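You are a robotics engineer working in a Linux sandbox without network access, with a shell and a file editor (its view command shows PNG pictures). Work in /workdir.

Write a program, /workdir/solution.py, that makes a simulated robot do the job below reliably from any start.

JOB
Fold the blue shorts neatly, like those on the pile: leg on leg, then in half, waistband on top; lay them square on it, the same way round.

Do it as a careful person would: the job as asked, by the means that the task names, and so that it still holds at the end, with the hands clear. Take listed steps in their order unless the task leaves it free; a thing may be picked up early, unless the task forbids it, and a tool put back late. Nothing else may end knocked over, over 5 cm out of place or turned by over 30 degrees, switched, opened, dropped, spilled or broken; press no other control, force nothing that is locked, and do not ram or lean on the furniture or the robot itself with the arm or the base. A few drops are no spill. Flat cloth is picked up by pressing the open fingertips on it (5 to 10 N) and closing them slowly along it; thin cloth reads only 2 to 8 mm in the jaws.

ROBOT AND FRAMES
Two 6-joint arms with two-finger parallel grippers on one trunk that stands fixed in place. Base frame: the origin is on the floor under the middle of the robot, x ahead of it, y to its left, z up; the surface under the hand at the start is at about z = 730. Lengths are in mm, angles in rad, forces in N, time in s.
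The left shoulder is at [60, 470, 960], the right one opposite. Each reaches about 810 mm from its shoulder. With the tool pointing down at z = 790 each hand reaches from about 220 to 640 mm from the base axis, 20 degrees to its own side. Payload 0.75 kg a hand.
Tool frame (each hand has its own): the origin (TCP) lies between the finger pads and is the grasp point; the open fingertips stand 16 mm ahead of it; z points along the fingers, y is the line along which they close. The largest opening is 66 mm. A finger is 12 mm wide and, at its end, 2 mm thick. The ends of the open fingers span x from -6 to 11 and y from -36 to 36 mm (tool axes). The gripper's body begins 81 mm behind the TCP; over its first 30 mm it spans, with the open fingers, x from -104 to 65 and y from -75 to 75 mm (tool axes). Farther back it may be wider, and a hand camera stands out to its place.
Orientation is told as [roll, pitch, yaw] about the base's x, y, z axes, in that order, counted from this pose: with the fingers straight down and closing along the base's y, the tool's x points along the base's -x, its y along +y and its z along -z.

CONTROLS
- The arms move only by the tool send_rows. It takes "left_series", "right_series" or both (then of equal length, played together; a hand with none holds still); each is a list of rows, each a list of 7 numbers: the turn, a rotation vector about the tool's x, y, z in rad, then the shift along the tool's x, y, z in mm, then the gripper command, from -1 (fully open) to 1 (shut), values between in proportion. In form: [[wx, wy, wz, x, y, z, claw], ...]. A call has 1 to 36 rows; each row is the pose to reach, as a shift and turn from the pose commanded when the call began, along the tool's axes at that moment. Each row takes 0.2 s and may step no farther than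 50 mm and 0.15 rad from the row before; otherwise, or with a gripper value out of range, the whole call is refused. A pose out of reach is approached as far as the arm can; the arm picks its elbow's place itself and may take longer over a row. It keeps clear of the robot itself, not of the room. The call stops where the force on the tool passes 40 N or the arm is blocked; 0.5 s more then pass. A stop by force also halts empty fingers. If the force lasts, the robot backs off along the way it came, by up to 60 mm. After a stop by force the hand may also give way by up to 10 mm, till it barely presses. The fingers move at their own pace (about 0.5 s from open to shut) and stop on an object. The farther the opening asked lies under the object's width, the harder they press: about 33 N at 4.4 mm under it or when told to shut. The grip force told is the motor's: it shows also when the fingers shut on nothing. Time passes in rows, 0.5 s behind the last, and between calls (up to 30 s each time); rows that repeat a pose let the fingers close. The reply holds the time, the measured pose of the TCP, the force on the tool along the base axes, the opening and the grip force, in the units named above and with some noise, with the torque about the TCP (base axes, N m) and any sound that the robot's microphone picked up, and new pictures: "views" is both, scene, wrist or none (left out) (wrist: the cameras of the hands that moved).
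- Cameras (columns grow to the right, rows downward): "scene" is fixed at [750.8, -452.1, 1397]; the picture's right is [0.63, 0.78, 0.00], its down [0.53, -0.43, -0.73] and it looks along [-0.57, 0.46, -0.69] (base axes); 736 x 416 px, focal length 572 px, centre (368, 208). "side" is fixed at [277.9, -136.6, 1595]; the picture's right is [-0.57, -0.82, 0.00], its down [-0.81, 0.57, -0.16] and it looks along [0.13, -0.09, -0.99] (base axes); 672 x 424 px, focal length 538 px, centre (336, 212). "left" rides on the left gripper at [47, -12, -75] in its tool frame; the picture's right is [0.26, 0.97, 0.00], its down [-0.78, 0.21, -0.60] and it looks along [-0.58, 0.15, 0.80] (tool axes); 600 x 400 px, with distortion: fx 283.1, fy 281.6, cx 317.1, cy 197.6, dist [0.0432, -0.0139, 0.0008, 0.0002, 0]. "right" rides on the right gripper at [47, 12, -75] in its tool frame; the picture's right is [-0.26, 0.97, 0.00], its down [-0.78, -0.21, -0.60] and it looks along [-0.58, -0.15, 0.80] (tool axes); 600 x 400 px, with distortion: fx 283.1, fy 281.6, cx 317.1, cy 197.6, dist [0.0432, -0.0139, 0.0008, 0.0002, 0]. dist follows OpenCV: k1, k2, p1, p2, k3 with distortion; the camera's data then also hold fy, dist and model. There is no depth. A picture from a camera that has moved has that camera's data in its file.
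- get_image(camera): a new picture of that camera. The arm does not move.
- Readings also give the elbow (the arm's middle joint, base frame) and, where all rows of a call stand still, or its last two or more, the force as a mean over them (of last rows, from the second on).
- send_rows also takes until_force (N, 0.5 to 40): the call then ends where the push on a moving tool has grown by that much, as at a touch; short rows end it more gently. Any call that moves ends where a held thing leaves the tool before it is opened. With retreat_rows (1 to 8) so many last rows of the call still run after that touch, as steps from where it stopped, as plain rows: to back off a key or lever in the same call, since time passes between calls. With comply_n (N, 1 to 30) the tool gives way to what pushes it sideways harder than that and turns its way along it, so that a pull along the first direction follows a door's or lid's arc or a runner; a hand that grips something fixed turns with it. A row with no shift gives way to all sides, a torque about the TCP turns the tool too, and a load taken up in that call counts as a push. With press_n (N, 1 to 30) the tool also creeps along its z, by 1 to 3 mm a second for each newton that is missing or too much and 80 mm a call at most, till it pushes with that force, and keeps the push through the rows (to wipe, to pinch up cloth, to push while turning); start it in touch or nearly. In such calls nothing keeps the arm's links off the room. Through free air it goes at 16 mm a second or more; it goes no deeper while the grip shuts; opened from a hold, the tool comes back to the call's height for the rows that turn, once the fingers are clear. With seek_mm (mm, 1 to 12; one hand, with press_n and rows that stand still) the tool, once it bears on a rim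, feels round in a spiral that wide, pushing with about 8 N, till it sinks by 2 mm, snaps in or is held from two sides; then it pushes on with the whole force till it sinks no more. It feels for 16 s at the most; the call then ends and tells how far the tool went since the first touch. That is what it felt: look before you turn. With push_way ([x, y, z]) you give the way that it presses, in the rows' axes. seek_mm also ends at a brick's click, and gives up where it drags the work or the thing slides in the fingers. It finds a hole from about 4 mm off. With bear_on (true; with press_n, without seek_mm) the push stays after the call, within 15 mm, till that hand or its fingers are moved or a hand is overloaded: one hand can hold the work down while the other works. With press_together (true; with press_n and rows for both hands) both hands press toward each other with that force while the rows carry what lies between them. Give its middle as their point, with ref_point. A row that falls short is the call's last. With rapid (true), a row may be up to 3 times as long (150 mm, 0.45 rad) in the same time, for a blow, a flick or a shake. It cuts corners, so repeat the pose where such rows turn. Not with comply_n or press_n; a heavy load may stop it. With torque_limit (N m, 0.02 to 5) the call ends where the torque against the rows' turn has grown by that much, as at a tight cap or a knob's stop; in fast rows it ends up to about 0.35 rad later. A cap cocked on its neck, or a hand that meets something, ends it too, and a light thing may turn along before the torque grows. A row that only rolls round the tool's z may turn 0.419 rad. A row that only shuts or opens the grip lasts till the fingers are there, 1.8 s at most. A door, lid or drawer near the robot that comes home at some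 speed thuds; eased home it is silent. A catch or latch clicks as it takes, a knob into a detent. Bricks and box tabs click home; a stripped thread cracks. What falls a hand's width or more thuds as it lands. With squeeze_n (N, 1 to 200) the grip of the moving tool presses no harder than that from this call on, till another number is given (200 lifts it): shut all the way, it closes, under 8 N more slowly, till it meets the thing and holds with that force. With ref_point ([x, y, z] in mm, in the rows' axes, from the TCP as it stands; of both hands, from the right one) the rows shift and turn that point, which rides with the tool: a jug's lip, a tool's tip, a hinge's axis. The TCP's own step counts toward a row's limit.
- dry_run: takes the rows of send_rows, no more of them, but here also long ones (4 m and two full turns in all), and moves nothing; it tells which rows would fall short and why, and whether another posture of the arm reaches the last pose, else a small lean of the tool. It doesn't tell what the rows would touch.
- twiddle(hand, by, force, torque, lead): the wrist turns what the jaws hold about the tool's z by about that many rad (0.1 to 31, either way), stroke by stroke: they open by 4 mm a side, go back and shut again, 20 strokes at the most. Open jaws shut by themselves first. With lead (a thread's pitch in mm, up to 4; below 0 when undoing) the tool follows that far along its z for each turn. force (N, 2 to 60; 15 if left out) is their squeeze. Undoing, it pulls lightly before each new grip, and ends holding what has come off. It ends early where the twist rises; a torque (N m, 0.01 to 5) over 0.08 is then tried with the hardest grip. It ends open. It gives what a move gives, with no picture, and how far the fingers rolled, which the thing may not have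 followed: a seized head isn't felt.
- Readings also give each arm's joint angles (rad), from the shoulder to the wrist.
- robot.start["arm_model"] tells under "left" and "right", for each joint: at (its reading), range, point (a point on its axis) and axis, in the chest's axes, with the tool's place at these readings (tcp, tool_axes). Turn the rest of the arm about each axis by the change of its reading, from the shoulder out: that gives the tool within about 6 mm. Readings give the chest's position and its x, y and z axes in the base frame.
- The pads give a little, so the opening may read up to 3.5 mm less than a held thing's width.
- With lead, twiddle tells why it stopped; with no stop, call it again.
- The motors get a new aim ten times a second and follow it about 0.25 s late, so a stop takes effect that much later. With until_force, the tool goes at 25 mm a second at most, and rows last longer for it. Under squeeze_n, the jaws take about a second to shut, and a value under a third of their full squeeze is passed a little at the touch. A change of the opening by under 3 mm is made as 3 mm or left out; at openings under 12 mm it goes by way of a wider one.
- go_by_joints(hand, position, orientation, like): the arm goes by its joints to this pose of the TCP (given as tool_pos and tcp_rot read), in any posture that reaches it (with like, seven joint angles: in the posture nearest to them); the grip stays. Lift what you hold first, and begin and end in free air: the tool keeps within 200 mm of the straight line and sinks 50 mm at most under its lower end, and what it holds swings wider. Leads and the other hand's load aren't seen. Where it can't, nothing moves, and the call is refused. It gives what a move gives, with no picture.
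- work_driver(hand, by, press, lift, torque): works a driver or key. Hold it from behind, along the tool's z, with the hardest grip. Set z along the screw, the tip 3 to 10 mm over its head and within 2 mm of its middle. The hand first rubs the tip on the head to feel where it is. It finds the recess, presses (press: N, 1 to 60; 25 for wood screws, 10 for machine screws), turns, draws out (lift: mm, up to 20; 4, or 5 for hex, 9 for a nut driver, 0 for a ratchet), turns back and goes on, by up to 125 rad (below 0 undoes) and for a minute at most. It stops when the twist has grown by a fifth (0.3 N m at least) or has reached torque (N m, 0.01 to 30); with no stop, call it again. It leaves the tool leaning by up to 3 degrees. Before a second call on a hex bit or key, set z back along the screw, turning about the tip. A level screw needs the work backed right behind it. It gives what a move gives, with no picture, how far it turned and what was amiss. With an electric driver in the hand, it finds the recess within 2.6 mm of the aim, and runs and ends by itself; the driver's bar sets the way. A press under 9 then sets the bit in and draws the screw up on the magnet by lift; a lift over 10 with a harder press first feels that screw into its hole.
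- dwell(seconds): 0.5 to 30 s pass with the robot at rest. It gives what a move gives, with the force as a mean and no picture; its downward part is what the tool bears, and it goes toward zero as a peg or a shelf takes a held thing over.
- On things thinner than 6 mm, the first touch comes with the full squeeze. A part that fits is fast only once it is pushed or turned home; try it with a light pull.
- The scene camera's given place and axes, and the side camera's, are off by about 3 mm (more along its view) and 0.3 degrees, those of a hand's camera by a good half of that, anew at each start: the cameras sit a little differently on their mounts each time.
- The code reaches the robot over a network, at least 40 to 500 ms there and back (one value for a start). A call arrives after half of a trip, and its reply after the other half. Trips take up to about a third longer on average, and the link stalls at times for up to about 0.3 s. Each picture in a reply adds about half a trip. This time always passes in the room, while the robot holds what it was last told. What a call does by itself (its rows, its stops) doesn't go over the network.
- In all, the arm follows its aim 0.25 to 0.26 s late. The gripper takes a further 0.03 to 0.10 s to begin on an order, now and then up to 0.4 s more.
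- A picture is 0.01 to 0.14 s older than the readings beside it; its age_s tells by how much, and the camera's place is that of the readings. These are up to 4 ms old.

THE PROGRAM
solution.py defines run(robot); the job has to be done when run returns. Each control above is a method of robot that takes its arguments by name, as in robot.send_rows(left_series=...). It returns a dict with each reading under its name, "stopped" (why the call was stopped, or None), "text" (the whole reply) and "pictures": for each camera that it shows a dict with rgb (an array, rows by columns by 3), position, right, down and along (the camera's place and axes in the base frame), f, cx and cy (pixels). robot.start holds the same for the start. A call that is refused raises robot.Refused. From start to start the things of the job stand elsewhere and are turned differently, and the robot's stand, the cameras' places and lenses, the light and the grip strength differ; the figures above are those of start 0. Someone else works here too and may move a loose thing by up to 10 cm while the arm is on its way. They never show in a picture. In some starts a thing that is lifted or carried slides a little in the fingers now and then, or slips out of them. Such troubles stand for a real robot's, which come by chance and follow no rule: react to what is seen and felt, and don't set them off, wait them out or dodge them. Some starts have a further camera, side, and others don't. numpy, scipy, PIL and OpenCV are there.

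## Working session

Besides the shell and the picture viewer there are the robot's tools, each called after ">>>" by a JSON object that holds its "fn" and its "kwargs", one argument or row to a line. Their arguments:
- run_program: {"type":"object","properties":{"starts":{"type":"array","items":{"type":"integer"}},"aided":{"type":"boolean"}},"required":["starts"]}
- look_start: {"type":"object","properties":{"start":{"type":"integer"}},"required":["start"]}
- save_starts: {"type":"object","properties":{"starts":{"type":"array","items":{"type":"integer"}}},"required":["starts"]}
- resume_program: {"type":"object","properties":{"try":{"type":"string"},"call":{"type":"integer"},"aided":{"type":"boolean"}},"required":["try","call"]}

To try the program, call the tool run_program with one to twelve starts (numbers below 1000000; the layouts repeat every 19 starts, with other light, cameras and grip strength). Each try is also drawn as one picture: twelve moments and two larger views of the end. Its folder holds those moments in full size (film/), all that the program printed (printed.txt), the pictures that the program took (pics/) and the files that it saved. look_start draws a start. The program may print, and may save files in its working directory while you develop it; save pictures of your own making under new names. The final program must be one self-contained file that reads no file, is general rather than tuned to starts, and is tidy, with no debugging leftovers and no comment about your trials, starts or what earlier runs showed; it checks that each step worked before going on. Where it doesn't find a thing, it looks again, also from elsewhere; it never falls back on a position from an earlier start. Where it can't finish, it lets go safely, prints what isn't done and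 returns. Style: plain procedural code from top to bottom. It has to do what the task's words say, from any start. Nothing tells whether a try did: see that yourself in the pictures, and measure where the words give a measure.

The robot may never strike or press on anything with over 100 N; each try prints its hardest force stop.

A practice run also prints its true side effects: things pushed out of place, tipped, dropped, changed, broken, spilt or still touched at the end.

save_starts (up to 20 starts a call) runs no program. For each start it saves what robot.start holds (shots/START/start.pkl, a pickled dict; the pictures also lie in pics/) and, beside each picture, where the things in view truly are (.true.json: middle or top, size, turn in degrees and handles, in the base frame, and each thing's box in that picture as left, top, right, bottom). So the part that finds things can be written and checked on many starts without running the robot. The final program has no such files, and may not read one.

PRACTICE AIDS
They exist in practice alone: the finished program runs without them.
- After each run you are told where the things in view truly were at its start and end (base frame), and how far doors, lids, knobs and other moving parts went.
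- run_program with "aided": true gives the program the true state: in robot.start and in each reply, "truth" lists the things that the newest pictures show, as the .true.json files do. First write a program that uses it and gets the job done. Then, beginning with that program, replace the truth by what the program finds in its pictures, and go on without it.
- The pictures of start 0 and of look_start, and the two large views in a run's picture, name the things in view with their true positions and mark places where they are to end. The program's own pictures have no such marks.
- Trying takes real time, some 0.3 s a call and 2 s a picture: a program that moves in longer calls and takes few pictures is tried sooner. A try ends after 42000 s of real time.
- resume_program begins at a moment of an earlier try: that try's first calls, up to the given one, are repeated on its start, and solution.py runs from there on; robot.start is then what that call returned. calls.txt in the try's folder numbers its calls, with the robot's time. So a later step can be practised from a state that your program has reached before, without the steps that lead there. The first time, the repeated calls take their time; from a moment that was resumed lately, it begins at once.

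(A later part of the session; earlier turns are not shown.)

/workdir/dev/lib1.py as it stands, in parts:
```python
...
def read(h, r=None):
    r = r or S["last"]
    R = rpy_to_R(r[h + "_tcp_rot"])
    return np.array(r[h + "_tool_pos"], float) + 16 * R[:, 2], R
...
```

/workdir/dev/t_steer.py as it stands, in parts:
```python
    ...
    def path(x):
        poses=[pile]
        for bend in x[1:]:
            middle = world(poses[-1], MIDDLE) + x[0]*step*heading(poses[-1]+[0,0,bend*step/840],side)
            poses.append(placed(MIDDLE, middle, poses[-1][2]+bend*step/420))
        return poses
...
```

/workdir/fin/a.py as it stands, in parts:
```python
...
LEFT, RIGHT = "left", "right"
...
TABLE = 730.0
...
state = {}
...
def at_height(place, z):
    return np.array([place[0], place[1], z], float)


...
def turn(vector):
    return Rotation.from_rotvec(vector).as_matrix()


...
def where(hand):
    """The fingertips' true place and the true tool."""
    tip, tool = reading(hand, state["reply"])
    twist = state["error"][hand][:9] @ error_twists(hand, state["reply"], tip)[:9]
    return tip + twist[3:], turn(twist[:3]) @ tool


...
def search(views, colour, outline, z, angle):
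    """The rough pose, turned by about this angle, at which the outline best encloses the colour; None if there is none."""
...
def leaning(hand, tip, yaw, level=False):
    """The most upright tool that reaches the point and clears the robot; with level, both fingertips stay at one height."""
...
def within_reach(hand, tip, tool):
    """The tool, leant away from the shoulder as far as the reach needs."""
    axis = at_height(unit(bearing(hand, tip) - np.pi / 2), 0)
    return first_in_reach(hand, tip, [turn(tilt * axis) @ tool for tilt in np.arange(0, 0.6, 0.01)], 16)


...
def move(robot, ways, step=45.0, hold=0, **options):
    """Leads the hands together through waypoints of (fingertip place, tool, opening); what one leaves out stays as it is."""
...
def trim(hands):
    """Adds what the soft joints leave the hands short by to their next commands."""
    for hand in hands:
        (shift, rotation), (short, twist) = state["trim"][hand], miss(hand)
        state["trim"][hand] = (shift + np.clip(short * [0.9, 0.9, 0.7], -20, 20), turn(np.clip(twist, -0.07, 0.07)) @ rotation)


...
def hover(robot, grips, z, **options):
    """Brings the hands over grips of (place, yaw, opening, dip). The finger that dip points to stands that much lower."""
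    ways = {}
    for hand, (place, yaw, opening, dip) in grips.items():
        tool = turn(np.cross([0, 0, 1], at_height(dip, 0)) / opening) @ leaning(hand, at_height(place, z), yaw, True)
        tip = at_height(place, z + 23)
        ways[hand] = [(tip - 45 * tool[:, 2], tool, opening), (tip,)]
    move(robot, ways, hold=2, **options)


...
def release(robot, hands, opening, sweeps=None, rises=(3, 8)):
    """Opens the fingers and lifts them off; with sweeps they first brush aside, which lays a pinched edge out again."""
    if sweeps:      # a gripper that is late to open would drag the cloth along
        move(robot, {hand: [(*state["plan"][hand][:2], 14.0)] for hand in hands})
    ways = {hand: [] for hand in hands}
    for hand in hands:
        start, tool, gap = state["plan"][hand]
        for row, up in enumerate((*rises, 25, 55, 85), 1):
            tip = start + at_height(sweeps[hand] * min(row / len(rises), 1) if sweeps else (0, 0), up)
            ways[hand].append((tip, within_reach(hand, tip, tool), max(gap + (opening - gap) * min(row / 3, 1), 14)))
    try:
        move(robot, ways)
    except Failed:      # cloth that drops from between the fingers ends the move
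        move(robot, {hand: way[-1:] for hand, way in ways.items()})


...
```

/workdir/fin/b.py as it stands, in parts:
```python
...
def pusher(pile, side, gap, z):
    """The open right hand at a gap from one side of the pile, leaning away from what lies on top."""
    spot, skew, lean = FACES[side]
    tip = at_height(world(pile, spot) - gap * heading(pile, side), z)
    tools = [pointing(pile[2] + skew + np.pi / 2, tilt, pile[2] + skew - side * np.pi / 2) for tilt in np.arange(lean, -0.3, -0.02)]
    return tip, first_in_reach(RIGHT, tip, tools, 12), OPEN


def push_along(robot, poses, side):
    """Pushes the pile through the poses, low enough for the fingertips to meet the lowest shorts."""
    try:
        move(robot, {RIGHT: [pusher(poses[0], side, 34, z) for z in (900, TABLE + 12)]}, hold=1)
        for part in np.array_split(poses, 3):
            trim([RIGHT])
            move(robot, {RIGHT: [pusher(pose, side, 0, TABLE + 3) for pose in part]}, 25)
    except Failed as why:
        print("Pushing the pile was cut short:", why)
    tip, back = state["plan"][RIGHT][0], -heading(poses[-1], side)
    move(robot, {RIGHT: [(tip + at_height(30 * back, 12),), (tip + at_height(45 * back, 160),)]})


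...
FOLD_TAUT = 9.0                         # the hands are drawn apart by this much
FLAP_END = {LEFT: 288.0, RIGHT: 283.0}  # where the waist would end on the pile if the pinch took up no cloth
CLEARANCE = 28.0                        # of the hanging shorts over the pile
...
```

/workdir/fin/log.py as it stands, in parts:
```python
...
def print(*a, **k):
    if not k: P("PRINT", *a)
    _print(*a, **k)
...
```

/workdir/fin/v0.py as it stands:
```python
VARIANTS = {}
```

```bash
cd /workdir; python dev/t_pinch2.py 39 lift_fold l | cut -c1-170; python dev/t_pinch2.py 39 grip_corn lr | cut -c1-150 | sed 's/diff *[-0-9]* *[-0-9]* //'
```

```text
040_start216  l air 1.9  touch z 729 Fz 6.5   tilt 5  roll -5.4  diff  -9  -1 shut z 730 Fz 10.8  w 9.0/17  ['8.2/15', '8.2/15', '7.7/14', '7.7/14']
039_start192  l air 2.4  touch z 731 Fz 9.9   tilt 5  roll -5.0  diff  -6   0 shut z 732 Fz 11.5  w 7.1/13  ['6.8/12', '6.8/12', '6.5/12', '6.5/12']
039_start203  l air 2.6  touch z 732 Fz 10.2  tilt 5  roll -5.0  diff   6   6 shut z 735 Fz 11.3  w 5.0/9   ['4.5/7', '4.2/7', '4.5/7', '4.5/8']
042_start203  l air 2.2  touch z 733 Fz 11.0  tilt 5  roll -5.0  diff   9   4 shut z 734 Fz 11.3  w 4.0/33  ['4.0/33', '4.0/33', '3.5/33', '3.5/33']
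040_start211  l air 1.7  touch z 730 Fz 11.1  tilt 5  roll -5.0  diff   4   5 shut z 731 Fz 10.8  w 9.3/28  ['8.1/24', '8.1/24', '6.8/20', '6.8/20']
040_start222  l air 2.8  touch z 731 Fz 11.2  tilt 5  roll -5.1  diff   5  -3 shut z 732 Fz 11.6  w 3.8/31  ['3.8/31', '3.8/31', '3.8/31', '3.8/31']
042_start217  l air 3.2  touch z 732 Fz 11.5  tilt 5  roll -4.9  diff   5   3 shut z 734 Fz 10.3  w 6.9/11  ['3.9/32', '3.9/32', '3.9/32', '4.1/32']
039_start207  l air 2.3  touch z 735 Fz 11.9  tilt 5  roll -5.0  diff  -2   2 shut z 737 Fz 11.9  w 4.8/10  ['4.5/9', '4.2/8', '4.5/8', '4.2/8']
042_start225  l air 2.3  touch z 732 Fz 12.1  tilt 5  roll -5.2  diff  18   6 shut z 733 Fz 10.3  w 6.5/8   ['3.2/29', '3.2/29', '3.2/29', '3.2/29']
042_start212  l air 2.5  touch z 732 Fz 12.2  tilt 5  roll -5.2  diff  17   9 shut z 735 Fz 11.1  w 7.3/17  ['3.6/21', '3.6/21', '3.6/21', '3.6/21']
042_start224  l air 2.1  touch z 731 Fz 12.3  tilt 5  roll -5.3  diff   9   1 shut z 732 Fz 11.7  w 8.2/9   ['3.5/33', '3.5/33', '3.5/33', '3.5/33']
039_start193  l air 2.0  touch z 731 Fz 12.5  tilt 5  roll -4.9  diff   5  -1 shut z 732 Fz 10.4  w 6.6/9   ['5.0/5', '4.8/5', '4.8/4', '4.6/5']
040_start214  l air 2.4  touch z 735 Fz 12.5  tilt 5  roll -4.9  diff   1   2 shut z 737 Fz 11.5  w 6.8/7   ['3.7/33', '3.7/33', '3.7/33', '3.7/34']
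042_start192  l air 3.4  touch z 731 Fz 12.5  tilt 5  roll -5.3  diff  -1   1 shut z 732 Fz 10.7  w 4.4/29  ['4.1/29', '4.1/30', '4.1/29', '4.1/29']
039_start196  l air 2.7  touch z 735 Fz 12.6  tilt 5  roll -5.0  diff  -7  -1 shut z 736 Fz 10.9  w 8.8/23  ['8.4/23', '49.9/0', '65.9/0', '52.8/0']
039_start206  l air 2.1  touch z 733 Fz 12.8  tilt 5  roll -5.2  diff  13   1 shut z 734 Fz 10.6  w 7.2/6   ['3.8/31', '3.8/31', '3.6/32', '3.6/31']
040_start210  l air 2.7  touch z 731 Fz 12.9  tilt 5  roll -5.2  diff   1   0 shut z 732 Fz 10.4  w 3.6/33  ['3.5/33', '3.5/33', '3.6/33', '3.6/33']
040_start220  l air 2.2  touch z 732 Fz 13.1  tilt 5  roll -4.9  diff -10  -3 shut z 734 Fz 10.4  w 8.8/29  ['7.0/24', '7.0/25', '6.8/24', '6.8/24']
039_start205  l air 2.3  touch z 731 Fz 13.3  tilt 5  roll -5.3  diff   4   9 shut z 733 Fz 11.9  w 5.8/24  ['5.5/22', '5.5/23', '5.2/22', '5.2/23']
039_start198  l air 1.5  touch z 731 Fz 13.5  tilt 5  roll -5.1  diff  -2  -5 shut z 733 Fz 12.6  w 7.6/26  ['6.8/24', '6.8/24', '6.8/24', '6.8/23']
042_start210  l air 1.6  touch z 731 Fz 13.7  tilt 5  roll -5.1  diff  -7   1 shut z 732 Fz 10.9  w 8.8/24  ['4.5/8', '4.5/9', '4.4/8', '4.4/9']
040_start221  l air 2.7  touch z 731 Fz 13.8  tilt 5  roll -5.3  diff   1   0 shut z 732 Fz 11.2  w 4.6/10  ['4.4/9', '4.4/9', '4.2/9', '4.2/9']
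040_start226  l air 2.7  touch z 733 Fz 13.8  tilt 5  roll -5.0  diff   2   1 shut z 734 Fz 11.4  w 4.4/33  ['4.2/33', '4.2/33', '4.2/33', '3.9/33']
040_start209  l air 2.2  touch z 733 Fz 13.9  tilt 5  roll -5.2  diff   8   5 shut z 734 Fz 11.0  w 4.1/33  ['3.8/33', '3.8/33', '3.8/33', '3.8/33']
040_start219  l air 2.0  touch z 732 Fz 13.9  tilt 5  roll -5.3  diff   2   0 shut z 733 Fz 11.8  w 7.7/15  ['7.3/14', '7.3/14', '7.3/14', '7.3/14']
039_start190  l air 3.0  touch z 733 Fz 14.0  tilt 5  roll -4.8  diff   3   1 shut z 734 Fz 11.5  w 5.9/14  ['4.2/30', '4.2/30', '3.9/30', '3.9/30']
040_start223  l air 2.6  touch z 734 Fz 14.1  tilt 5  roll -5.4  diff   3   1 shut z 734 Fz 9.2   w 7.8/32  ['7.0/29', '7.0/29', '6.7/27', '6.7/28']
040_start218  l air 3.0  touch z 732 Fz 14.3  tilt 5  roll -5.1  diff   4   2 shut z 733 Fz 10.9  w 4.9/8   ['4.2/6', '4.2/7', '4.2/7', '4.2/7']
039_start196  l air 2.2  touch z 735 Fz 14.7  tilt 5  roll -4.5  diff  -5  -2 shut z 737 Fz 11.9  w 8.2/31  ['6.8/26', '6.8/26', '6.5/25', '6.5/25']
039_start194  l air 2.1  touch z 734 Fz 14.9  tilt 5  roll -5.0  diff   3   5 shut z 735 Fz 10.4  w 7.4/32  ['7.2/30', '7.2/31', '6.8/30', '6.8/29']
039_start208  l air 1.4  touch z 734 Fz 15.5  tilt 5  roll -4.8  diff   2   5 shut z 735 Fz 10.9  w 8.2/30  ['7.8/29', '7.8/29', '7.0/27', '7.0/26']
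042_start215  l air 3.0  touch z 732 Fz 16.4  tilt 6  roll -5.5  diff  -4  -1 shut z 733 Fz 11.3  w 6.1/11  ['3.8/33', '3.8/33', '3.8/33', '3.8/33']
042_start213  l air 2.6  touch z 733 Fz 16.6  tilt 5  roll -5.0  diff   0   4 shut z 735 Fz 12.2  w 8.9/34  ['7.3/29', '12.4/1', '50.5/0', '64.0/0', '51.0/0']
042_start220  l air 3.2  touch z 733 Fz 16.8  tilt 5  roll -4.9  diff   0   2 shut z 734 Fz 13.1  w 6.0/6   ['3.8/29', '3.6/29', '3.6/29', '3.6/29']
042_start213  l air 1.9  touch z 732 Fz 16.9  tilt 4  roll -4.3  diff   2   6 shut z 734 Fz 11.9  w 3.8/33  ['3.5/32', '3.5/33', '3.5/33', '3.5/33']
042_start196  l air 2.1  touch z 734 Fz 17.8  tilt 5  roll -5.1  diff   5   1 shut z 736 Fz 13.8  w 7.8/30  ['5.8/23', '5.8/24', '5.5/22', '5.5/22']
042_start210  r air 3.7  touch z 732 Fz 5.4   tilt 3  roll -2.5  shut z 733 Fz 6.8   w 2.2/33  ['2.2/33', '2.2/33', '2.2/33', '2.3/33', '
040_start218  r air 2.5  touch z 734 Fz 5.5   tilt 3  roll -2.9  shut z 735 Fz 15.7  w 3.5/31  ['2.1/31', '2.1/31', '2.1/31', '2.1/31', '
039_start190  r air 2.5  touch z 730 Fz 6.1   tilt 2  roll -1.8  shut z 730 Fz 8.6   w 2.2/30  ['2.2/30', '2.2/31', '2.2/30', '2.2/30', '
039_start198  l air 2.0  touch z 730 Fz 6.1   tilt 3  roll 2.6   shut z 731 Fz 11.3  w 7.6/28  ['6.8/28', '6.8/28', '6.8/28', '6.8/28', '
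040_start209  r air 3.1  touch z 731 Fz 6.2   tilt 2  roll -2.3  shut z 732 Fz 14.5  w 7.0/33  ['2.0/33', '2.0/33', '2.0/33', '2.0/33', '
040_start214  r air 3.9  touch z 731 Fz 6.4   tilt 3  roll -2.5  shut z 732 Fz 12.5  w 2.2/33  ['2.2/33', '2.2/34', '2.2/33', '2.2/33', '
040_start223  r air 3.0  touch z 731 Fz 6.4   tilt 3  roll -3.0  shut z 731 Fz 15.9  w 7.4/32  ['1.9/32', '1.9/32', '1.9/32', '1.9/32', '
042_start214  r air 3.9  touch z 731 Fz 6.4   tilt 3  roll -2.5  shut z 731 Fz 11.9  w 0.0/26  ['13.0/0', '22.3/0', '40.0/0', '47.1/0', '
040_start220  l air 2.7  touch z 733 Fz 7.1   tilt 3  roll 2.7   shut z 733 Fz 10.0  w 7.2/29  ['6.8/29', '6.8/29', '6.8/29', '6.8/29', '
039_start204  r air 2.8  touch z 732 Fz 7.4   tilt 3  roll -2.9  shut z 733 Fz 15.7  w 7.0/34  ['2.0/33', '2.0/33', '2.0/33', '2.0/33', '
042_start224  r air 2.8  touch z 731 Fz 7.5   tilt 3  roll -2.8  shut z 732 Fz 17.7  w 7.4/33  ['2.0/33', '2.0/33', '2.0/33', '2.0/33', '
040_start221  r air 2.8  touch z 733 Fz 7.6   tilt 3  roll -2.8  shut z 734 Fz 15.0  w 7.0/33  ['2.2/33', '2.2/33', '2.2/34', '2.2/34', '
039_start196  r air 2.4  touch z 732 Fz 7.8   tilt 3  roll -2.6  shut z 733 Fz 19.3  w 6.1/33  ['2.2/34', '2.2/34', '2.2/33', '2.2/33', '
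040_start211  r air 3.9  touch z 730 Fz 7.9   tilt 2  roll -2.5  shut z 731 Fz 16.4  w 8.1/28  ['2.2/29', '2.2/29', '2.2/28', '2.2/29', '
042_start214  l air 2.1  touch z 735 Fz 8.0   tilt 3  roll 3.2   shut z 736 Fz 8.0   w 7.1/33  ['33.2/1', '50.2/0']
039_start190  r air 2.6  touch z 730 Fz 8.1   tilt 2  roll -2.2  shut z 730 Fz 8.8   w 0.0/24  ['40.6/0', '40.6/0', '40.6/0', '40.3/0', '
039_start208  l air 2.0  touch z 734 Fz 8.1   tilt 3  roll 2.8   shut z 734 Fz 10.5  w 7.4/30  ['7.0/30', '7.0/30', '7.0/30', '7.0/30', '
040_start211  l air 2.7  touch z 730 Fz 8.3   tilt 3  roll 2.6   shut z 730 Fz 9.4   w 7.4/29  ['6.8/30', '6.8/29', '6.8/29', '6.8/29', '
039_start192  l air 2.8  touch z 731 Fz 8.4   tilt 3  roll 2.8   shut z 731 Fz 13.3  w 7.5/29  ['6.8/29', '6.8/29', '6.8/29', '6.8/29', '
040_start216  l air 2.4  touch z 729 Fz 8.4   tilt 2  roll 2.4   shut z 729 Fz 12.7  w 8.5/24  ['8.0/24', '8.0/24', '8.0/24', '8.2/24', '
040_start214  l air 2.2  touch z 735 Fz 8.5   tilt 3  roll 3.3   shut z 736 Fz 7.9   w 6.8/33  ['6.5/32', '6.5/33', '6.5/33', '6.5/33', '
040_start223  l air 3.4  touch z 733 Fz 8.7   tilt 3  roll 2.7   shut z 734 Fz 9.0   w 7.0/32  ['6.7/32', '6.7/32', '6.7/32', '6.7/32', '
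039_start203  l air 2.0  touch z 732 Fz 8.8   tilt 3  roll 3.1   shut z 733 Fz 10.6  w 7.5/33  ['6.5/33', '6.5/33', '6.5/33', '6.5/33', '
039_start207  l air 2.3  touch z 734 Fz 8.9   tilt 3  roll 3.0   shut z 735 Fz 10.5  w 7.7/32  ['6.7/32', '7.0/32', '7.0/32', '7.0/32', '
042_start217  l air 2.2  touch z 732 Fz 8.9   tilt 3  roll 3.1   shut z 732 Fz 8.6   w 2.8/32  ['2.8/32', '2.8/32', '2.8/32', '2.8/32', '
040_start222  l air 3.2  touch z 731 Fz 9.0   tilt 3  roll 2.6   shut z 731 Fz 9.9   w 7.3/32  ['6.8/31', '6.8/31', '6.8/30', '6.8/31', '
042_start225  l air 2.8  touch z 732 Fz 9.0   tilt 3  roll 2.7   shut z 732 Fz 13.6  w 7.5/29  ['6.8/29', '6.8/29', '6.8/29', '6.8/29', '
039_start194  l air 2.4  touch z 734 Fz 9.1   tilt 3  roll 3.0   shut z 734 Fz 12.3  w 7.2/33  ['6.5/33', '6.7/33', '6.7/33', '6.7/33', '
042_start224  l air 1.7  touch z 732 Fz 9.1   tilt 2  roll 2.4   shut z 732 Fz 12.9  w 7.0/33  ['6.6/33', '6.6/33', '6.6/33', '6.6/33', '
042_start210  l air 2.4  touch z 731 Fz 9.2   tilt 3  roll 2.9   shut z 731 Fz 12.6  w 7.3/33  ['6.5/33', '6.5/33', '6.5/33', '6.6/33', '
042_start212  l air 2.6  touch z 732 Fz 9.2   tilt 3  roll 2.5   shut z 733 Fz 12.4  w 8.2/22  ['7.6/21', '7.6/21', '7.6/21', '7.6/21', '
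042_start220  l air 2.0  touch z 733 Fz 9.2   tilt 3  roll 2.9   shut z 733 Fz 14.2  w 7.6/29  ['6.8/29', '6.8/29', '6.8/28', '6.8/28', '
039_start206  l air 3.0  touch z 732 Fz 9.3   tilt 3  roll 2.6   shut z 733 Fz 12.8  w 7.4/31  ['6.5/31', '6.7/31', '6.7/31', '6.7/30', '
040_start226  r air 2.5  touch z 732 Fz 9.5   tilt 3  roll -2.6  shut z 733 Fz 16.6  w 7.3/33  ['2.1/33', '2.1/33', '2.1/32', '2.1/33', '
042_start212  r air 2.5  touch z 731 Fz 9.5   tilt 3  roll -2.6  shut z 731 Fz 16.4  w 9.2/21  ['2.3/21', '2.3/22', '2.3/21', '2.3/21', '
039_start193  r air 3.3  touch z 730 Fz 9.7   tilt 3  roll -2.8  shut z 731 Fz 8.6   w 2.2/31  ['2.2/31', '2.2/31', '2.1/31', '2.1/31', '
042_start192  l air 2.8  touch z 730 Fz 9.7   tilt 3  roll 2.5   shut z 731 Fz 11.3  w 7.5/29  ['6.8/29', '7.1/29', '7.1/29', '7.1/29', '
042_start215  l air 2.8  touch z 731 Fz 9.7   tilt 3  roll 2.7   shut z 732 Fz 13.3  w 7.2/33  ['6.5/33', '6.5/33', '6.5/33', '6.5/33', '
039_start205  l air 2.8  touch z 732 Fz 9.8   tilt 3  roll 2.5   shut z 732 Fz 10.2  w 7.2/34  ['6.8/33', '6.8/33', '6.8/33', '6.8/33', '
042_start213  l air 2.1  touch z 732 Fz 9.8   tilt 3  roll 3.0   shut z 733 Fz 11.4  w 7.3/33  ['6.5/33', '6.5/33', '6.5/33', '6.5/33', '
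040_start219  l air 2.9  touch z 732 Fz 9.9   tilt 3  roll 2.9   shut z 732 Fz 12.4  w 7.3/33  []
039_start193  l air 2.8  touch z 731 Fz 10.0  tilt 2  roll 2.5   shut z 732 Fz 11.5  w 7.4/31  ['6.6/31', '6.6/31', '6.6/30', '6.6/31', '
040_start210  l air 1.7  touch z 731 Fz 10.0  tilt 3  roll 3.0   shut z 731 Fz 12.2  w 7.5/33  ['6.4/34', '6.4/32', '6.4/33', '6.5/33', '
040_start221  l air 2.2  touch z 731 Fz 10.0  tilt 3  roll 2.8   shut z 731 Fz 12.0  w 7.3/33  ['6.6/33', '6.6/33', '6.6/33', '6.6/33', '
040_start226  l air 3.7  touch z 732 Fz 10.0  tilt 3  roll 2.7   shut z 732 Fz 12.1  w 7.3/33  ['6.2/33', '6.2/33', '6.2/34', '6.2/33', '
042_start196  r air 3.4  touch z 732 Fz 10.1  tilt 3  roll -2.7  shut z 732 Fz 11.8  w 2.4/33  ['2.3/34', '2.3/33', '2.3/33', '2.3/34', '
039_start190  l air 3.2  touch z 733 Fz 10.2  tilt 3  roll 2.6   shut z 733 Fz 12.1  w 7.6/30  []
039_start196  l air 2.3  touch z 735 Fz 10.2  tilt 3  roll 3.0   shut z 735 Fz 10.6  w 7.2/33  ['6.5/33', '6.6/33', '6.6/32', '6.6/33', '
039_start204  l air 3.1  touch z 731 Fz 10.2  tilt 3  roll 2.7   shut z 732 Fz 13.5  w 7.4/33  ['6.6/33', '6.6/33', '6.6/33', '6.6/33', '
040_start210  r air 2.9  touch z 731 Fz 10.2  tilt 3  roll -2.8  shut z 732 Fz 16.1  w 7.2/33  ['2.0/33', '2.0/33', '2.0/33', '2.0/33', '
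039_start198  r air 2.9  touch z 731 Fz 10.3  tilt 3  roll -2.6  shut z 732 Fz 16.3  w 8.0/28  ['2.3/28', '2.3/28', '2.3/28', '2.3/28', '
039_start207  r air 2.9  touch z 731 Fz 10.3  tilt 3  roll -2.6  shut z 732 Fz 13.2  w 7.0/32  ['1.9/32', '2.2/32', '1.9/32', '2.2/32', '
042_start203  l air 2.9  touch z 733 Fz 10.3  tilt 3  roll 2.8   shut z 733 Fz 10.4  w 7.2/34  ['6.5/33', '6.5/33', '6.5/33', '6.5/33', '
039_start203  r air 2.9  touch z 731 Fz 10.4  tilt 3  roll -3.0  shut z 732 Fz 14.6  w 6.8/33  ['2.0/33', '2.0/33', '2.0/33', '2.0/33', '
039_start205  r air 2.4  touch z 729 Fz 10.5  tilt 3  roll -2.5  shut z 730 Fz 14.5  w 7.0/33  ['2.0/33', '2.0/33', '2.0/33', '2.0/33', '
040_start209  l air 2.7  touch z 732 Fz 10.6  tilt 3  roll 3.0   shut z 733 Fz 13.1  w 7.3/33  ['6.4/33', '6.4/33', '6.6/33', '6.6/32', '
040_start218  l air 3.0  touch z 731 Fz 10.6  tilt 3  roll 3.2   shut z 732 Fz 9.6   w 2.8/30  ['2.8/31', '2.8/31', '2.8/31', '2.8/31', '
039_start208  r air 3.6  touch z 729 Fz 10.7  tilt 3  roll -2.7  shut z 730 Fz 13.5  w 2.3/30  ['2.3/30', '2.3/30', '2.3/29', '2.3/29', '
042_start192  r air 3.0  touch z 731 Fz 10.7  tilt 3  roll -3.0  shut z 731 Fz 9.6   w 2.4/29  ['2.4/29', '2.4/29', '2.4/29', '2.4/29', '
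042_start196  l air 2.3  touch z 734 Fz 10.7  tilt 3  roll 2.7   shut z 734 Fz 12.3  w 7.3/33  ['6.6/33', '6.7/33', '6.7/33', '6.7/33', '
039_start192  r air 2.4  touch z 730 Fz 11.0  tilt 3  roll -2.6  shut z 731 Fz 15.1  w 7.5/29  ['2.0/29', '2.0/29', '2.0/29', '2.0/29', '
042_start217  r air 2.7  touch z 731 Fz 11.3  tilt 3  roll -2.6  shut z 732 Fz 14.1  w 6.9/32  ['2.1/32', '2.1/32', '2.1/32', '2.1/32', '
039_start194  r air 2.5  touch z 732 Fz 11.4  tilt 2  roll -2.4  shut z 733 Fz 13.0  w 6.7/33  ['2.1/33', '2.1/33', '2.1/34', '2.1/33', '
040_start216  r air 4.0  touch z 730 Fz 11.4  tilt 2  roll -2.4  shut z 730 Fz 13.6  w 9.1/24  ['2.2/24', '2.2/24', '2.2/24', '2.2/24', '
040_start219  r air 3.1  touch z 732 Fz 11.6  tilt 3  roll -2.8  shut z 733 Fz 12.9  w 0.0/22  ['27.3/1', '40.2/0', '40.2/0', '40.2/0', '
042_start213  r air 3.1  touch z 732 Fz 11.7  tilt 2  roll -2.5  shut z 733 Fz 13.8  w 5.7/33  ['1.9/33', '1.9/33', '1.9/33', '1.9/33', '
042_start220  r air 2.9  touch z 730 Fz 11.8  tilt 3  roll -2.6  shut z 732 Fz 11.9  w 6.8/29  ['2.0/29', '2.0/30', '2.2/29', '2.2/29', '
040_start219  r air 2.7  touch z 732 Fz 11.9  tilt 2  roll -2.4  shut z 733 Fz 11.6  w 2.1/33  ['2.1/33', '2.1/33', '2.1/33', '2.1/34', '
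042_start215  r air 3.7  touch z 731 Fz 12.0  tilt 3  roll -2.9  shut z 733 Fz 14.3  w 6.5/33  ['1.9/33', '1.9/33', '1.9/33', '1.9/33', '
042_start203  r air 2.6  touch z 731 Fz 12.9  tilt 3  roll -2.9  shut z 732 Fz 13.9  w 6.5/33  ['2.0/33', '2.0/33', '2.0/32', '2.0/33', '
040_start222  r air 3.1  touch z 733 Fz 13.2  tilt 3  roll -2.6  shut z 734 Fz 13.7  w 7.2/31  ['2.2/31', '2.2/31', '2.2/31', '2.2/31', '
039_start206  r air 3.6  touch z 728 Fz 13.5  tilt 3  roll -3.0  shut z 729 Fz 8.1   w 2.2/31  ['2.2/31', '2.2/31', '2.2/31', '2.2/32', '
040_start220  r air 2.8  touch z 730 Fz 13.8  tilt 3  roll -2.8  shut z 732 Fz 14.0  w 7.6/29  ['2.0/29', '2.0/29', '2.2/29', '2.2/29', '
042_start225  r air 2.8  touch z 730 Fz 13.9  tilt 3  roll -2.9  shut z 731 Fz 13.1  w 7.8/29  ['2.2/29', '2.2/29', '2.2/29', '2.2/29', '
```

```bash
cd /workdir; grep -n "CORNER_INSET =" fin/b_0*.py; for r in 040 042; do for d in runs/${r}_start*; do echo -n "$(basename $d) "; grep -h "SEEN HALVED\|SEEN BACK" $d/log.txt | sed 's/.*corners//' | tr '\n' ' '; grep -h "^offset" $d/log.txt | sed -n '3,4p' | tr '\n' ' '; echo; done; done; sed -n '/KEEP turned/,/KEEP halved/p' runs/042_start210/log.txt | cut -c1-200 | tail -24
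```

```text
fin/b_025.py:5:CORNER_INSET = {LEFT: 4.0, RIGHT: 15.0}     # a corner is let go this far short, since brushing it out carries it on
fin/b_027.py:5:CORNER_INSET = {LEFT: 4.0, RIGHT: 15.0}     # a corner is let go this far short, since brushing it out carries it on
fin/b_035.py:5:CORNER_INSET = {LEFT: 4.0, RIGHT: 15.0}     # a corner is let go this far short, since brushing it out carries it on
fin/b_039.py:5:CORNER_INSET = {LEFT: 4.0, RIGHT: 15.0}     # a corner is let go this far short, since brushing it out carries it on
fin/b_040.py:5:CORNER_INSET = {LEFT: 4.0, RIGHT: 15.0}     # a corner is let go this far short, since brushing it out carries it on
fin/b_042.py:6:CORNER_INSET = {LEFT: 6.0, RIGHT: 18.0}
040_start209  [[3.0, -303.0], [4.0, -312.0], [470.0, -198.0], [483.0, -190.0]]  [[-13.0, -305.0], [-11.0, -313.0], [464.0, -202.0], [469.0, -197.0]] offset left [4.1 0.6] offset right [ 1.9 13.7] 
040_start210  [[12.0, -317.0], [17.0, -319.0], [473.0, -186.0], [484.0, -184.0]]  [[-5.0, -318.0], [-1.0, -319.0], [462.0, -185.0], [469.0, -184.0]] offset left [ 15.7 -10.7] offset right [-0.1 -0.8] 
040_start211  [[10.0, -317.0], [10.0, -319.0], [464.0, -192.0], [483.0, -187.0]]  [[-7.0, -307.0], [-7.0, -311.0], [459.0, -191.0], [474.0, -187.0]] offset left [ 11.9 -13.1] offset right [ 0.5 -0.5] 
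040_start214  [[8.0, -316.0], [13.0, -315.0], [473.0, -194.0], [483.0, -192.0]]  [[-2.0, -311.0], [3.0, -311.0], [465.0, -184.0], [473.0, -182.0]] offset left [ 11.  -12.5] offset right [ 0.5 -0. ] 
040_start216  [[4.0, -333.0], [0.0, -321.0], [463.0, -197.0], [477.0, -195.0]]  [[10.0, -332.0], [7.0, -322.0], [475.0, -197.0], [484.0, -199.0]] offset left [ 7.3 -5.6] offset right [-0.3 -0.6] 
040_start218  [[3.0, -300.0], [5.0, -306.0], [465.0, -183.0], [479.0, -180.0]]  [[-10.0, -312.0], [-8.0, -316.0], [454.0, -192.0], [464.0, -191.0]] offset left [ 12.3 -11.5] offset right [0.5 0.7] 
040_start219  [[3.0, -319.0], [10.0, -318.0], [464.0, -195.0], [480.0, -193.0]]  [[2.0, -313.0], [9.0, -314.0], [471.0, -188.0], [482.0, -188.0]] offset right [0.9 0.5] offset left [ 11.2 -13.7] 
040_start220  [[11.0, -326.0], [11.0, -315.0], [471.0, -187.0], [481.0, -188.0]]  [[2.0, -319.0], [2.0, -309.0], [469.0, -185.0], [473.0, -188.0]] offset left [  8.3 -10.2] offset right [0.2 0.4] 
040_start221  [[9.0, -315.0], [16.0, -316.0], [472.0, -186.0], [483.0, -184.0]]  [[-8.0, -313.0], [-2.0, -315.0], [462.0, -192.0], [471.0, -192.0]] offset left [ 21.4 -14.1] offset right [ 1.  -1.5] 
040_start222  [[-3.0, -306.0], [1.0, -312.0], [461.0, -198.0], [476.0, -197.0]]  [[-1.0, -312.0], [3.0, -317.0], [470.0, -197.0], [480.0, -200.0]] offset left [  9.9 -14.9] offset right [ 0.6 -1. ] 
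040_start223  [[0.0, -312.0], [2.0, -315.0], [462.0, -197.0], [478.0, -191.0]]  [[-2.0, -320.0], [1.0, -323.0], [468.0, -199.0], [476.0, -199.0]] offset left [ 10.2 -11. ] offset right [0.2 0.3] 
040_start226  [[9.0, -316.0], [13.0, -319.0], [468.0, -188.0], [484.0, -185.0]]  [[-4.0, -317.0], [-1.0, -319.0], [463.0, -195.0], [474.0, -195.0]] offset left [ 18.6 -12.3] offset right [ 1.2 -1.3] 
042_start192  [[7.0, -320.0], [10.0, -317.0], [463.0, -196.0], [483.0, -190.0]]  [[1.0, -319.0], [3.0, -317.0], [462.0, -188.0], [477.0, -184.0]] offset left [ 14.4 -13.4] offset right [ 0.4 -0.8] 
042_start196  [[-2.0, -310.0], [2.0, -314.0], [464.0, -211.0], [482.0, -207.0]]  [[-11.0, -312.0], [-6.0, -317.0], [459.0, -195.0], [470.0, -194.0]] offset left [ 19.6 -11.9] offset right [ 0.1 -0.8] 
042_start203  [[-1.0, -315.0], [3.0, -324.0], [464.0, -201.0], [475.0, -197.0]]  [[6.0, -312.0], [9.0, -321.0], [474.0, -203.0], [481.0, -200.0]] offset left [ 12.1 -10.1] offset right [ 1.4 -0.7] 
042_start210  [[12.0, -324.0], [15.0, -317.0], [472.0, -190.0], [484.0, -189.0]]  [[-4.0, -315.0], [-1.0, -307.0], [463.0, -184.0], [474.0, -183.0]] offset left [ 13.9 -10.6] offset right [ 0.3 -0.4] 
042_start212  [[-1.0, -302.0], [4.0, -324.0], [463.0, -202.0], [479.0, -192.0]]  [[-5.0, -300.0], [2.0, -319.0], [468.0, -204.0], [482.0, -195.0]] offset left [13. -9.] offset right [ 0.5 -0.1] 
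042_start213  [[11.0, -318.0], [14.0, -318.0], [470.0, -190.0], [484.0, -184.0]]  [[-0.0, -322.0], [2.0, -322.0], [464.0, -192.0], [474.0, -188.0]] offset left [  9.3 -12.6] offset right [0.6 0.6] 
042_start214 
042_start215  [[10.0, -318.0], [10.0, -314.0], [467.0, -191.0], [484.0, -190.0]]  [[0.0, -317.0], [0.0, -312.0], [462.0, -183.0], [475.0, -184.0]] offset left [ 16.6 -10.7] offset right [-1.2 -0.5] 
042_start217  [[-1.0, -310.0], [3.0, -317.0], [464.0, -201.0], [476.0, -196.0]]  [[-2.0, -314.0], [1.0, -319.0], [466.0, -193.0], [473.0, -190.0]] offset left [15.3 -8.4] offset right [ 2.  -0.3] 
042_start220  [[9.0, -319.0], [9.0, -315.0], [469.0, -196.0], [481.0, -191.0]]  [[-2.0, -317.0], [-1.0, -316.0], [469.0, -195.0], [475.0, -193.0]] offset left [ 8.2 -9.7] offset right [0.2 0.5] 
042_start224  [[1.0, -312.0], [10.0, -320.0], [467.0, -196.0], [480.0, -193.0]]  [[-3.0, -309.0], [5.0, -318.0], [471.0, -192.0], [478.0, -190.0]] offset left [  7.8 -12.4] offset right [ 0.5 -0.8] 
042_start225  [[1.0, -301.0], [9.0, -319.0], [469.0, -196.0], [481.0, -190.0]]  [[-8.0, -300.0], [0.0, -318.0], [466.0, -196.0], [474.0, -190.0]] offset left [ 10.9 -10.7] offset right [ 1.1 -0.5] 
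      T blue shorts [[249, -250, 735], [847, -264, 676], [779, 208, 734], [391, 218, 740]] neck [581 214 732] top 746.0
[25] shut<pinch<grip_corners<fold_l t=63.1 real=1092 | l [399 195 731] d=[ 2 -3 -6] tilt=3 roll=3.3 Fz=12.6 w=7.3/33 | r [ 261 -224  733] d=[ 2  2 -4] tilt=3 roll=-3.1 Fz=6.8 w=2.2/33
      T blue shorts [[260, -239, 744], [848, -258, 676], [767, 208, 734], [391, 214, 744]] neck [571 213 732] top 751.0
[26] lead_corners<fold_leg_on_leg t=66.6 real=1218 | l [319 197 906] d=[-4 -2  0] tilt=0 roll=0.3 Fz=-2.3 w=6.5/33 | r [ 256 -244 1008] d=[-7  1  2] tilt=0 roll=0.2 Fz=-4.2 w=2.2/33
      T blue shorts [[256, -258, 1021], [707, -251, 734], [572, 203, 734], [310, 215, 919]] neck [377 208 735] top 1028.0
SEEN far half [ 386.7 -274.1   92.9] corners [[23.0, 130.0], [7.0, -321.0], [467.0, -209.0], [492.0, 52.0]]
[27] lead_corners<fold_leg_on_leg t=71.1 real=1359 | l [474 196 807] d=[-4 -2  1] tilt=0 roll=-0.2 Fz=-0.1 w=6.5/33 | r [ 575 -243  857] d=[-7  2  1] tilt=1 roll=1.3 Fz=-2.1 w=2.2/33
      T blue shorts [[576, -256, 869], [707, -251, 733], [572, 203, 734], [465, 215, 820]] neck [376 208 732] top 876.0
SEEN far half [ 388.4 -273.4   93. ] corners [[7.0, -188.0], [6.0, -319.0], [466.0, -209.0], [484.0, -102.0]]
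offset left [ 13.9 -10.6]
offset right [ 0.3 -0.4]
[28] lead_corners<fold_leg_on_leg t=73.8 real=1430 | l [551 194 756] d=[ 0 -3  1] tilt=0 roll=0.1 Fz=1.7 w=6.5/33 | r [ 667 -243  763] d=[0 2 3] tilt=18 roll=-17.0 Fz=1.9 w=2.2/33
      T blue shorts [[665, -257, 773], [708, -251, 733], [572, 203, 734], [541, 214, 769]] neck [379 207 740] top 784.0
[29] lead_corners<fold_leg_on_leg t=75.0 real=1465 | l [556 197 746] d=[-1  0  1] tilt=0 roll=0.0 Fz=2.9 w=6.6/33 | r [ 675 -241  748] d=[0 3 3] tilt=21 roll=-19.6 Fz=2.5 w=2.3/33
      T blue shorts [[673, -256, 757], [708, -251, 732], [572, 203, 734], [547, 217, 759]] neck [380 206 742] top 772.0
[30] release<fold_leg_on_leg t=81.4 real=1609 | l [556 196 746] d=[ 0 -2  1] tilt=0 roll=0.1 Fz=0.3 w=14.3/0 | r [ 678 -252  744] d=[ 3 -7 -1] tilt=20 roll=-19.3 Fz=1.1 w=14.3/1
      T blue shorts [[674, -268, 743], [709, -251, 732], [572, 203, 734], [550, 209, 766]] neck [381 205 743] top 766.0
[31] release<fold_leg_on_leg t=83.9 real=1658 | l [603 207 801] d=[ -4   7 -29] tilt=4 roll=3.7 Fz=-2.9 w=30.2/0 | r [ 720 -252  793] d=[ -5 -11 -37] tilt=31 roll=-28.2 Fz=-3.4 w=30.2/0
      T blue shorts [[717, -254, 742], [709, -251, 732], [573, 203, 732], [571, 215, 745]] neck [382 205 745] top 758.0
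[32] shoot<look<locate<fold_leg_on_ t=87.2 real=1667 | l [ 406  283 1011] d=[ 6  3 -9] tilt=5 roll=2.5 Fz=1.6 w=66.0/0 | r [ 404 -286 1011] d=[ 4 -6 -9] tilt=5 roll=-2.8 Fz=1.0 w=65.9/0
mismatch blue 0.011 locate
SEEN locate blue [ 392.9 -272.6   91.2] corners [[12.0, -324.0], [15.0, -317.0], [472.0, -190.0], [484.0, -189.0]]
SEEN HALVED [ 392.9 -272.6   91.2] corners [[12.0, -324.0], [15.0, -317.0], [472.0, -190.0], [484.0, -189.0]]
KEEP halved after call 33
```

```bash
cd /workdir; cat > dev/t_inset.py <<'E'
import sys,re,glob,os,ast,numpy as np
for d in sorted(glob.glob('/workdir/runs/0*_start*')):
    r=int(os.path.basename(d)[:3])
    if r<int(sys.argv[1]) or not os.path.exists(d+'/log.txt'): continue
    L=open(d+'/log.txt').read().split('\n')
    cur=None; ev=[]
    for l in L:
        m=re.search(r'T blue shorts (\[\[.*\]\])',l)
        if m:
            cur=np.array(ast.literal_eval(m.group(1)))
            if ev: ev[-1][1]=cur
        if re.match(r'\[\d+\]',l): ev.append([l,cur])
    def hh(l,h):
        m=re.search(r'\| '+h+r' \[([^\]]*)\] d=\[([^\]]*)\] tilt=(\d+) roll=(\S+) Fz=(\S+) w=(\S+)',l); return np.array(m.group(1).split(),int),np.array(m.group(2).split(),int),m.group(3),m.group(5),m.group(6)
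    I=[i for i,e in enumerate(ev) if 'lead_corners' in e[0]]
    if len(I)<4: continue
    i=I[-1]; j=i+1
    while 'release' in ev[j+1][0]: j+=1
    s=os.path.basename(d)
    for h,a,b in(('r',0,1),('l',3,2)):
        p,dd,tilt,F,w=hh(ev[i][0],h); c0=ev[i][1]; c1=ev[j][1]; top=hh(ev[I[0]][0],h)[0]; ct=ev[I[0]][1]
        s+=f" | {h} x {p[0]} hand-low {p[0]-c0[b,0]:4d} z {p[2]} d {dd[0]:2d} tilt {tilt:2s} F {F:4s} tail {np.linalg.norm(ct[a]-top):3.0f} corner-hand {c0[a,0]-p[0]:3d},{c0[a,2]-p[2]:3d} carry {c1[a,0]-p[0]:3d} diff {c1[b,0]-c1[a,0]:3d}"
    print(s)
E
python dev/t_inset.py 39
```

```text
039_start190 | r x 673 hand-low  -28 z 747 d  1 tilt 18 F 2.3  tail  19 corner-hand  -3,  1 carry  26 diff   2 | l x 558 hand-low  -11 z 745 d  1 tilt 0  F 1.3  tail  23 corner-hand -11,  9 carry   6 diff   5
039_start192 | r x 669 hand-low  -30 z 746 d  0 tilt 16 F 3.1  tail  23 corner-hand  -2,  7 carry  37 diff  -7 | l x 553 hand-low  -14 z 746 d  1 tilt 0  F 1.8  tail  23 corner-hand  -8, 13 carry  13 diff   2
039_start193 | r x 681 hand-low  -32 z 747 d  1 tilt 21 F 1.8  tail  18 corner-hand   3,  6 carry  28 diff   5 | l x 549 hand-low  -22 z 746 d  0 tilt 0  F 1.2  tail  20 corner-hand  -2, 12 carry  19 diff   3
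039_start194 | r x 669 hand-low  -28 z 747 d  0 tilt 18 F 4.0  tail  24 corner-hand  -7,  2 carry  25 diff   3 | l x 560 hand-low  -13 z 746 d  0 tilt 0  F 1.3  tail  23 corner-hand -11,  9 carry   6 diff   7
039_start196 | r x 682 hand-low  -26 z 749 d  3 tilt 21 F 1.8  tail  23 corner-hand  -7, 10 carry  34 diff  -8 | l x 551 hand-low  -13 z 745 d -2 tilt 0  F 3.2  tail  21 corner-hand -11,  8 carry  15 diff  -1
039_start198 | r x 664 hand-low  -28 z 747 d  0 tilt 17 F 2.2  tail  26 corner-hand  -8,  4 carry  31 diff  -3 | l x 545 hand-low  -19 z 746 d  0 tilt 0  F 1.0  tail  21 corner-hand  -3, 12 carry  22 diff  -3
039_start203 | r x 667 hand-low  -29 z 749 d  3 tilt 15 F 2.0  tail  27 corner-hand  -3, 11 carry  22 diff   7 | l x 545 hand-low  -26 z 746 d -1 tilt 0  F 1.7  tail  20 corner-hand   3, 12 carry  19 diff   7
039_start204 | r x 669 hand-low  -27 z 746 d  0 tilt 17 F 4.3  tail  28 corner-hand  -6,  3 carry  28 diff  -2 | l x 547 hand-low  -21 z 746 d -2 tilt 0  F 2.6  tail  19 corner-hand  -4, 11 carry  17 diff   4
039_start205 | r x 666 hand-low  -32 z 743 d  0 tilt 14 F 2.8  tail  27 corner-hand  -2,  6 carry  29 diff   3 | l x 549 hand-low  -23 z 746 d -2 tilt 0  F 1.4  tail  19 corner-hand  -3,  9 carry  16 diff   8
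039_start206 | r x 676 hand-low  -25 z 748 d  2 tilt 18 F 1.0  tail  18 corner-hand  -1,  7 carry  10 diff  16 | l x 554 hand-low  -15 z 745 d  1 tilt 0  F 1.2  tail  20 corner-hand  -8, 14 carry  10 diff   5
039_start207 | r x 672 hand-low  -26 z 747 d  0 tilt 18 F 2.4  tail  23 corner-hand  -6,  7 carry  26 diff   0 | l x 557 hand-low  -10 z 747 d  1 tilt 0  F 0.6  tail  28 corner-hand -11,  6 carry   9 diff   1
039_start208 | r x 672 hand-low  -31 z 747 d -1 tilt 18 F 2.4  tail  28 corner-hand  -3, 17 carry  28 diff   3 | l x 559 hand-low  -16 z 746 d  0 tilt 0  F 1.4  tail  22 corner-hand  -8,  7 carry  11 diff   5
040_start209 | r x 670 hand-low  -25 z 746 d  1 tilt 16 F 2.7  tail  25 corner-hand  -9,  6 carry  16 diff   9 | l x 553 hand-low  -13 z 746 d  0 tilt 0  F 2.5  tail  21 corner-hand -10,  8 carry   4 diff   9
040_start210 | r x 670 hand-low  -32 z 747 d  1 tilt 19 F 2.4  tail  22 corner-hand  -4,  5 carry  30 diff   2 | l x 559 hand-low  -14 z 745 d  0 tilt 0  F 1.5  tail  25 corner-hand  -9, 14 carry  12 diff   2
040_start211 | r x 668 hand-low  -28 z 745 d  0 tilt 15 F 3.3  tail  24 corner-hand   1,  2 carry  26 diff   2 | l x 557 hand-low  -15 z 739 d -2 tilt 1  F 0.0  tail  25 corner-hand  -8, 11 carry  10 diff   5
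040_start214 | r x 670 hand-low  -24 z 747 d  3 tilt 17 F 1.3  tail  26 corner-hand  -6, 11 carry  25 diff  -1 | l x 558 hand-low  -12 z 745 d  0 tilt 0  F 1.8  tail  23 corner-hand -12,  8 carry  10 diff   2
040_start216 | r x 676 hand-low  -34 z 747 d  1 tilt 19 F 1.7  tail  24 corner-hand  -1,  8 carry  46 diff -12 | l x 547 hand-low  -28 z 745 d -2 tilt 0  F 1.5  tail  19 corner-hand   4, 13 carry  27 diff   2
040_start218 | r x 664 hand-low  -17 z 749 d  2 tilt 18 F 2.5  tail  28 corner-hand -18, -4 carry  11 diff   6 | l x 550 hand-low   -7 z 746 d  0 tilt 0  F 1.6  tail  27 corner-hand -13, 13 carry   4 diff   3
040_start219 | r x 675 hand-low  -36 z 748 d  0 tilt 21 F 2.7  tail  19 corner-hand   1, -5 carry  38 diff  -1 | l x 552 hand-low  -20 z 745 d -1 tilt 0  F 2.7  tail  19 corner-hand  -4, 11 carry  18 diff   2
040_start220 | r x 673 hand-low  -31 z 740 d -3 tilt 18 F 1.0  tail  22 corner-hand  -6,  9 carry  42 diff -11 | l x 552 hand-low  -15 z 746 d  0 tilt 0  F 2.3  tail  20 corner-hand  -9,  9 carry  16 diff  -1
040_start221 | r x 669 hand-low  -26 z 750 d  2 tilt 16 F 3.9  tail  24 corner-hand  -6,  1 carry  25 diff   1 | l x 549 hand-low  -11 z 745 d -1 tilt 0  F 0.8  tail  25 corner-hand -13, 13 carry   9 diff   2
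040_start222 | r x 660 hand-low  -29 z 746 d  0 tilt 12 F 2.0  tail  28 corner-hand  -4,  4 carry  23 diff   6 | l x 557 hand-low  -22 z 749 d  1 tilt 2  F 1.9  tail  21 corner-hand   1, 10 carry  21 diff   1
040_start223 | r x 670 hand-low  -26 z 749 d  1 tilt 17 F 2.8  tail  29 corner-hand  -7,  4 carry  23 diff   3 | l x 553 hand-low  -17 z 746 d  0 tilt 0  F 2.2  tail  19 corner-hand  -6,  9 carry  11 diff   6
040_start226 | r x 669 hand-low  -25 z 748 d  1 tilt 17 F 2.6  tail  25 corner-hand  -6,  3 carry  22 diff   3 | l x 553 hand-low  -11 z 746 d -1 tilt 0  F 1.5  tail  23 corner-hand -11, 11 carry  13 diff   3
042_start192 | r x 670 hand-low  -33 z 745 d  0 tilt 16 F 2.3  tail  24 corner-hand  -2, 15 carry  36 diff  -3 | l x 548 hand-low  -17 z 745 d  1 tilt 0  F 1.7  tail  25 corner-hand  -7, 10 carry  11 diff   7
042_start196 | r x 674 hand-low  -28 z 748 d  2 tilt 19 F 1.7  tail  27 corner-hand  -3, 11 carry  24 diff   4 | l x 547 hand-low  -13 z 747 d  0 tilt 0  F 1.3  tail  23 corner-hand -12,  7 carry   7 diff   6
042_start203 | r x 660 hand-low  -35 z 747 d -1 tilt 14 F 2.2  tail  27 corner-hand  -2,  8 carry  27 diff   9 | l x 549 hand-low  -27 z 746 d  0 tilt 0  F 0.5  tail  18 corner-hand   3,  7 carry  23 diff   4
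042_start210 | r x 675 hand-low  -33 z 748 d  0 tilt 21 F 2.5  tail  19 corner-hand  -2,  9 carry  42 diff  -8 | l x 556 hand-low  -16 z 746 d -1 tilt 0  F 2.9  tail  24 corner-hand  -9, 13 carry  15 diff   2
042_start212 | r x 669 hand-low  -34 z 748 d  0 tilt 17 F 1.9  tail  24 corner-hand  -5,  5 carry  14 diff  21 | l x 547 hand-low  -25 z 746 d -1 tilt 0  F 1.5  tail  18 corner-hand  -1,  9 carry  15 diff  10
042_start213 | r x 671 hand-low  -30 z 747 d  0 tilt 18 F 2.4  tail  20 corner-hand  -3,  8 carry  31 diff   0 | l x 554 hand-low  -14 z 746 d  1 tilt 0  F 1.6  tail  26 corner-hand -11, 12 carry   8 diff   6
042_start215 | r x 671 hand-low  -30 z 748 d  1 tilt 18 F 2.3  tail  24 corner-hand  -7,  3 carry  35 diff  -4 | l x 544 hand-low  -14 z 746 d  0 tilt 0  F 1.1  tail  21 corner-hand -11, 10 carry  13 diff   2
042_start217 | r x 665 hand-low  -27 z 747 d  0 tilt 16 F 4.0  tail  27 corner-hand  -8,  5 carry  21 diff   7 | l x 547 hand-low  -24 z 746 d -2 tilt 0  F 1.8  tail  20 corner-hand   1, 10 carry  18 diff   6
042_start220 | r x 671 hand-low  -33 z 748 d -2 tilt 18 F 2.4  tail  21 corner-hand  -6, 10 carry  37 diff  -4 | l x 548 hand-low  -17 z 745 d  0 tilt 0  F 1.3  tail  22 corner-hand  -9, 11 carry  12 diff   6
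042_start224 | r x 667 hand-low  -35 z 747 d  1 tilt 15 F 3.7  tail  28 corner-hand  -1,  3 carry  29 diff   8 | l x 550 hand-low  -24 z 744 d -1 tilt 0  F 1.1  tail  19 corner-hand  -3, 12 carry  21 diff   3
042_start225 | r x 664 hand-low  -33 z 745 d  2 tilt 14 F 2.0  tail  24 corner-hand  -4,  7 carry  15 diff  18 | l x 544 hand-low  -17 z 745 d  0 tilt 0  F 1.1  tail  21 corner-hand  -7, 11 carry  11 diff   6
```

```bash
cd /workdir; python - <<'E'
a=open('fin/a.py').read(); b=open('fin/b.py').read()
def rep(s,x,y):
    assert s.count(x)==1,x
    return s.replace(x,y)
a=rep(a,'''        tool = turn(np.cross([0, 0, 1], at_height(dip, 0)) / opening) @ leaning(hand, at_height(place, z), yaw, True)
''','''        tool = leaning(hand, at_height(place, z), yaw, True)
        lacking = max(1 - opening * abs(tool[2, 1]) / (np.linalg.norm(dip) + 1e-6), 0)     # a far reach dips that finger already
        tool = turn(lacking * np.cross([0, 0, 1], at_height(dip, 0)) / opening) @ tool
''')
a=rep(a,'''            ways[hand].append((tip, within_reach(hand, tip, tool), max(''','''            tip[0] = max(tip[0], min(start[0] + up / 2, 270))      # away from the trunk
            ways[hand].append((tip, within_reach(hand, tip, tool), max(''')
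b=rep(b,"CORNER_INSET = {LEFT: 6.0, RIGHT: 18.0}","CORNER_INSET = {LEFT: 10.0, RIGHT: 23.0}")
b=rep(b,'''        for part in np.array_split(poses, 3):
            trim([RIGHT])
            move(robot, {RIGHT: [pusher(pose, side, 0, TABLE + 3) for pose in part]}, 25)
''','''        z = TABLE + 5
        for part in np.array_split(poses, 3):
            if state["reply"]["right_force"][2] > 7:       # the fingertips bear on the table
                z = max(where(RIGHT)[0][2], z) + 2
            else:
                trim([RIGHT])
            move(robot, {RIGHT: [pusher(pose, side, 0, z) for pose in part]}, 25)
''')
b=rep(b,"FLAP_END = {LEFT: 288.0, RIGHT: 283.0}","FLAP_END = {LEFT: 286.0, RIGHT: 281.0}")
open('fin/a.py','w').write(a); open('fin/b.py','w').write(b)
E
python dev/build.py fin/a.py fin/b.py fin/log.py fin/v0.py; time python fin/mock.py 0 1 2 3 4 5 7 9 12 13 15 16 18
```

```text
0 ok 230 90
1 ok 225 90
2 ok 228 90
3 ok 228 90
4 ok 227 90
5 ok 227 90
7 ok 228 90
9 ok 227 90
12 ok 230 90
13 ok 228 90
15 ok 228 90
16 ok 228 90
18 ok 228 90
real	0m14.838s
user	0m14.613s
sys	0m0.217s
```

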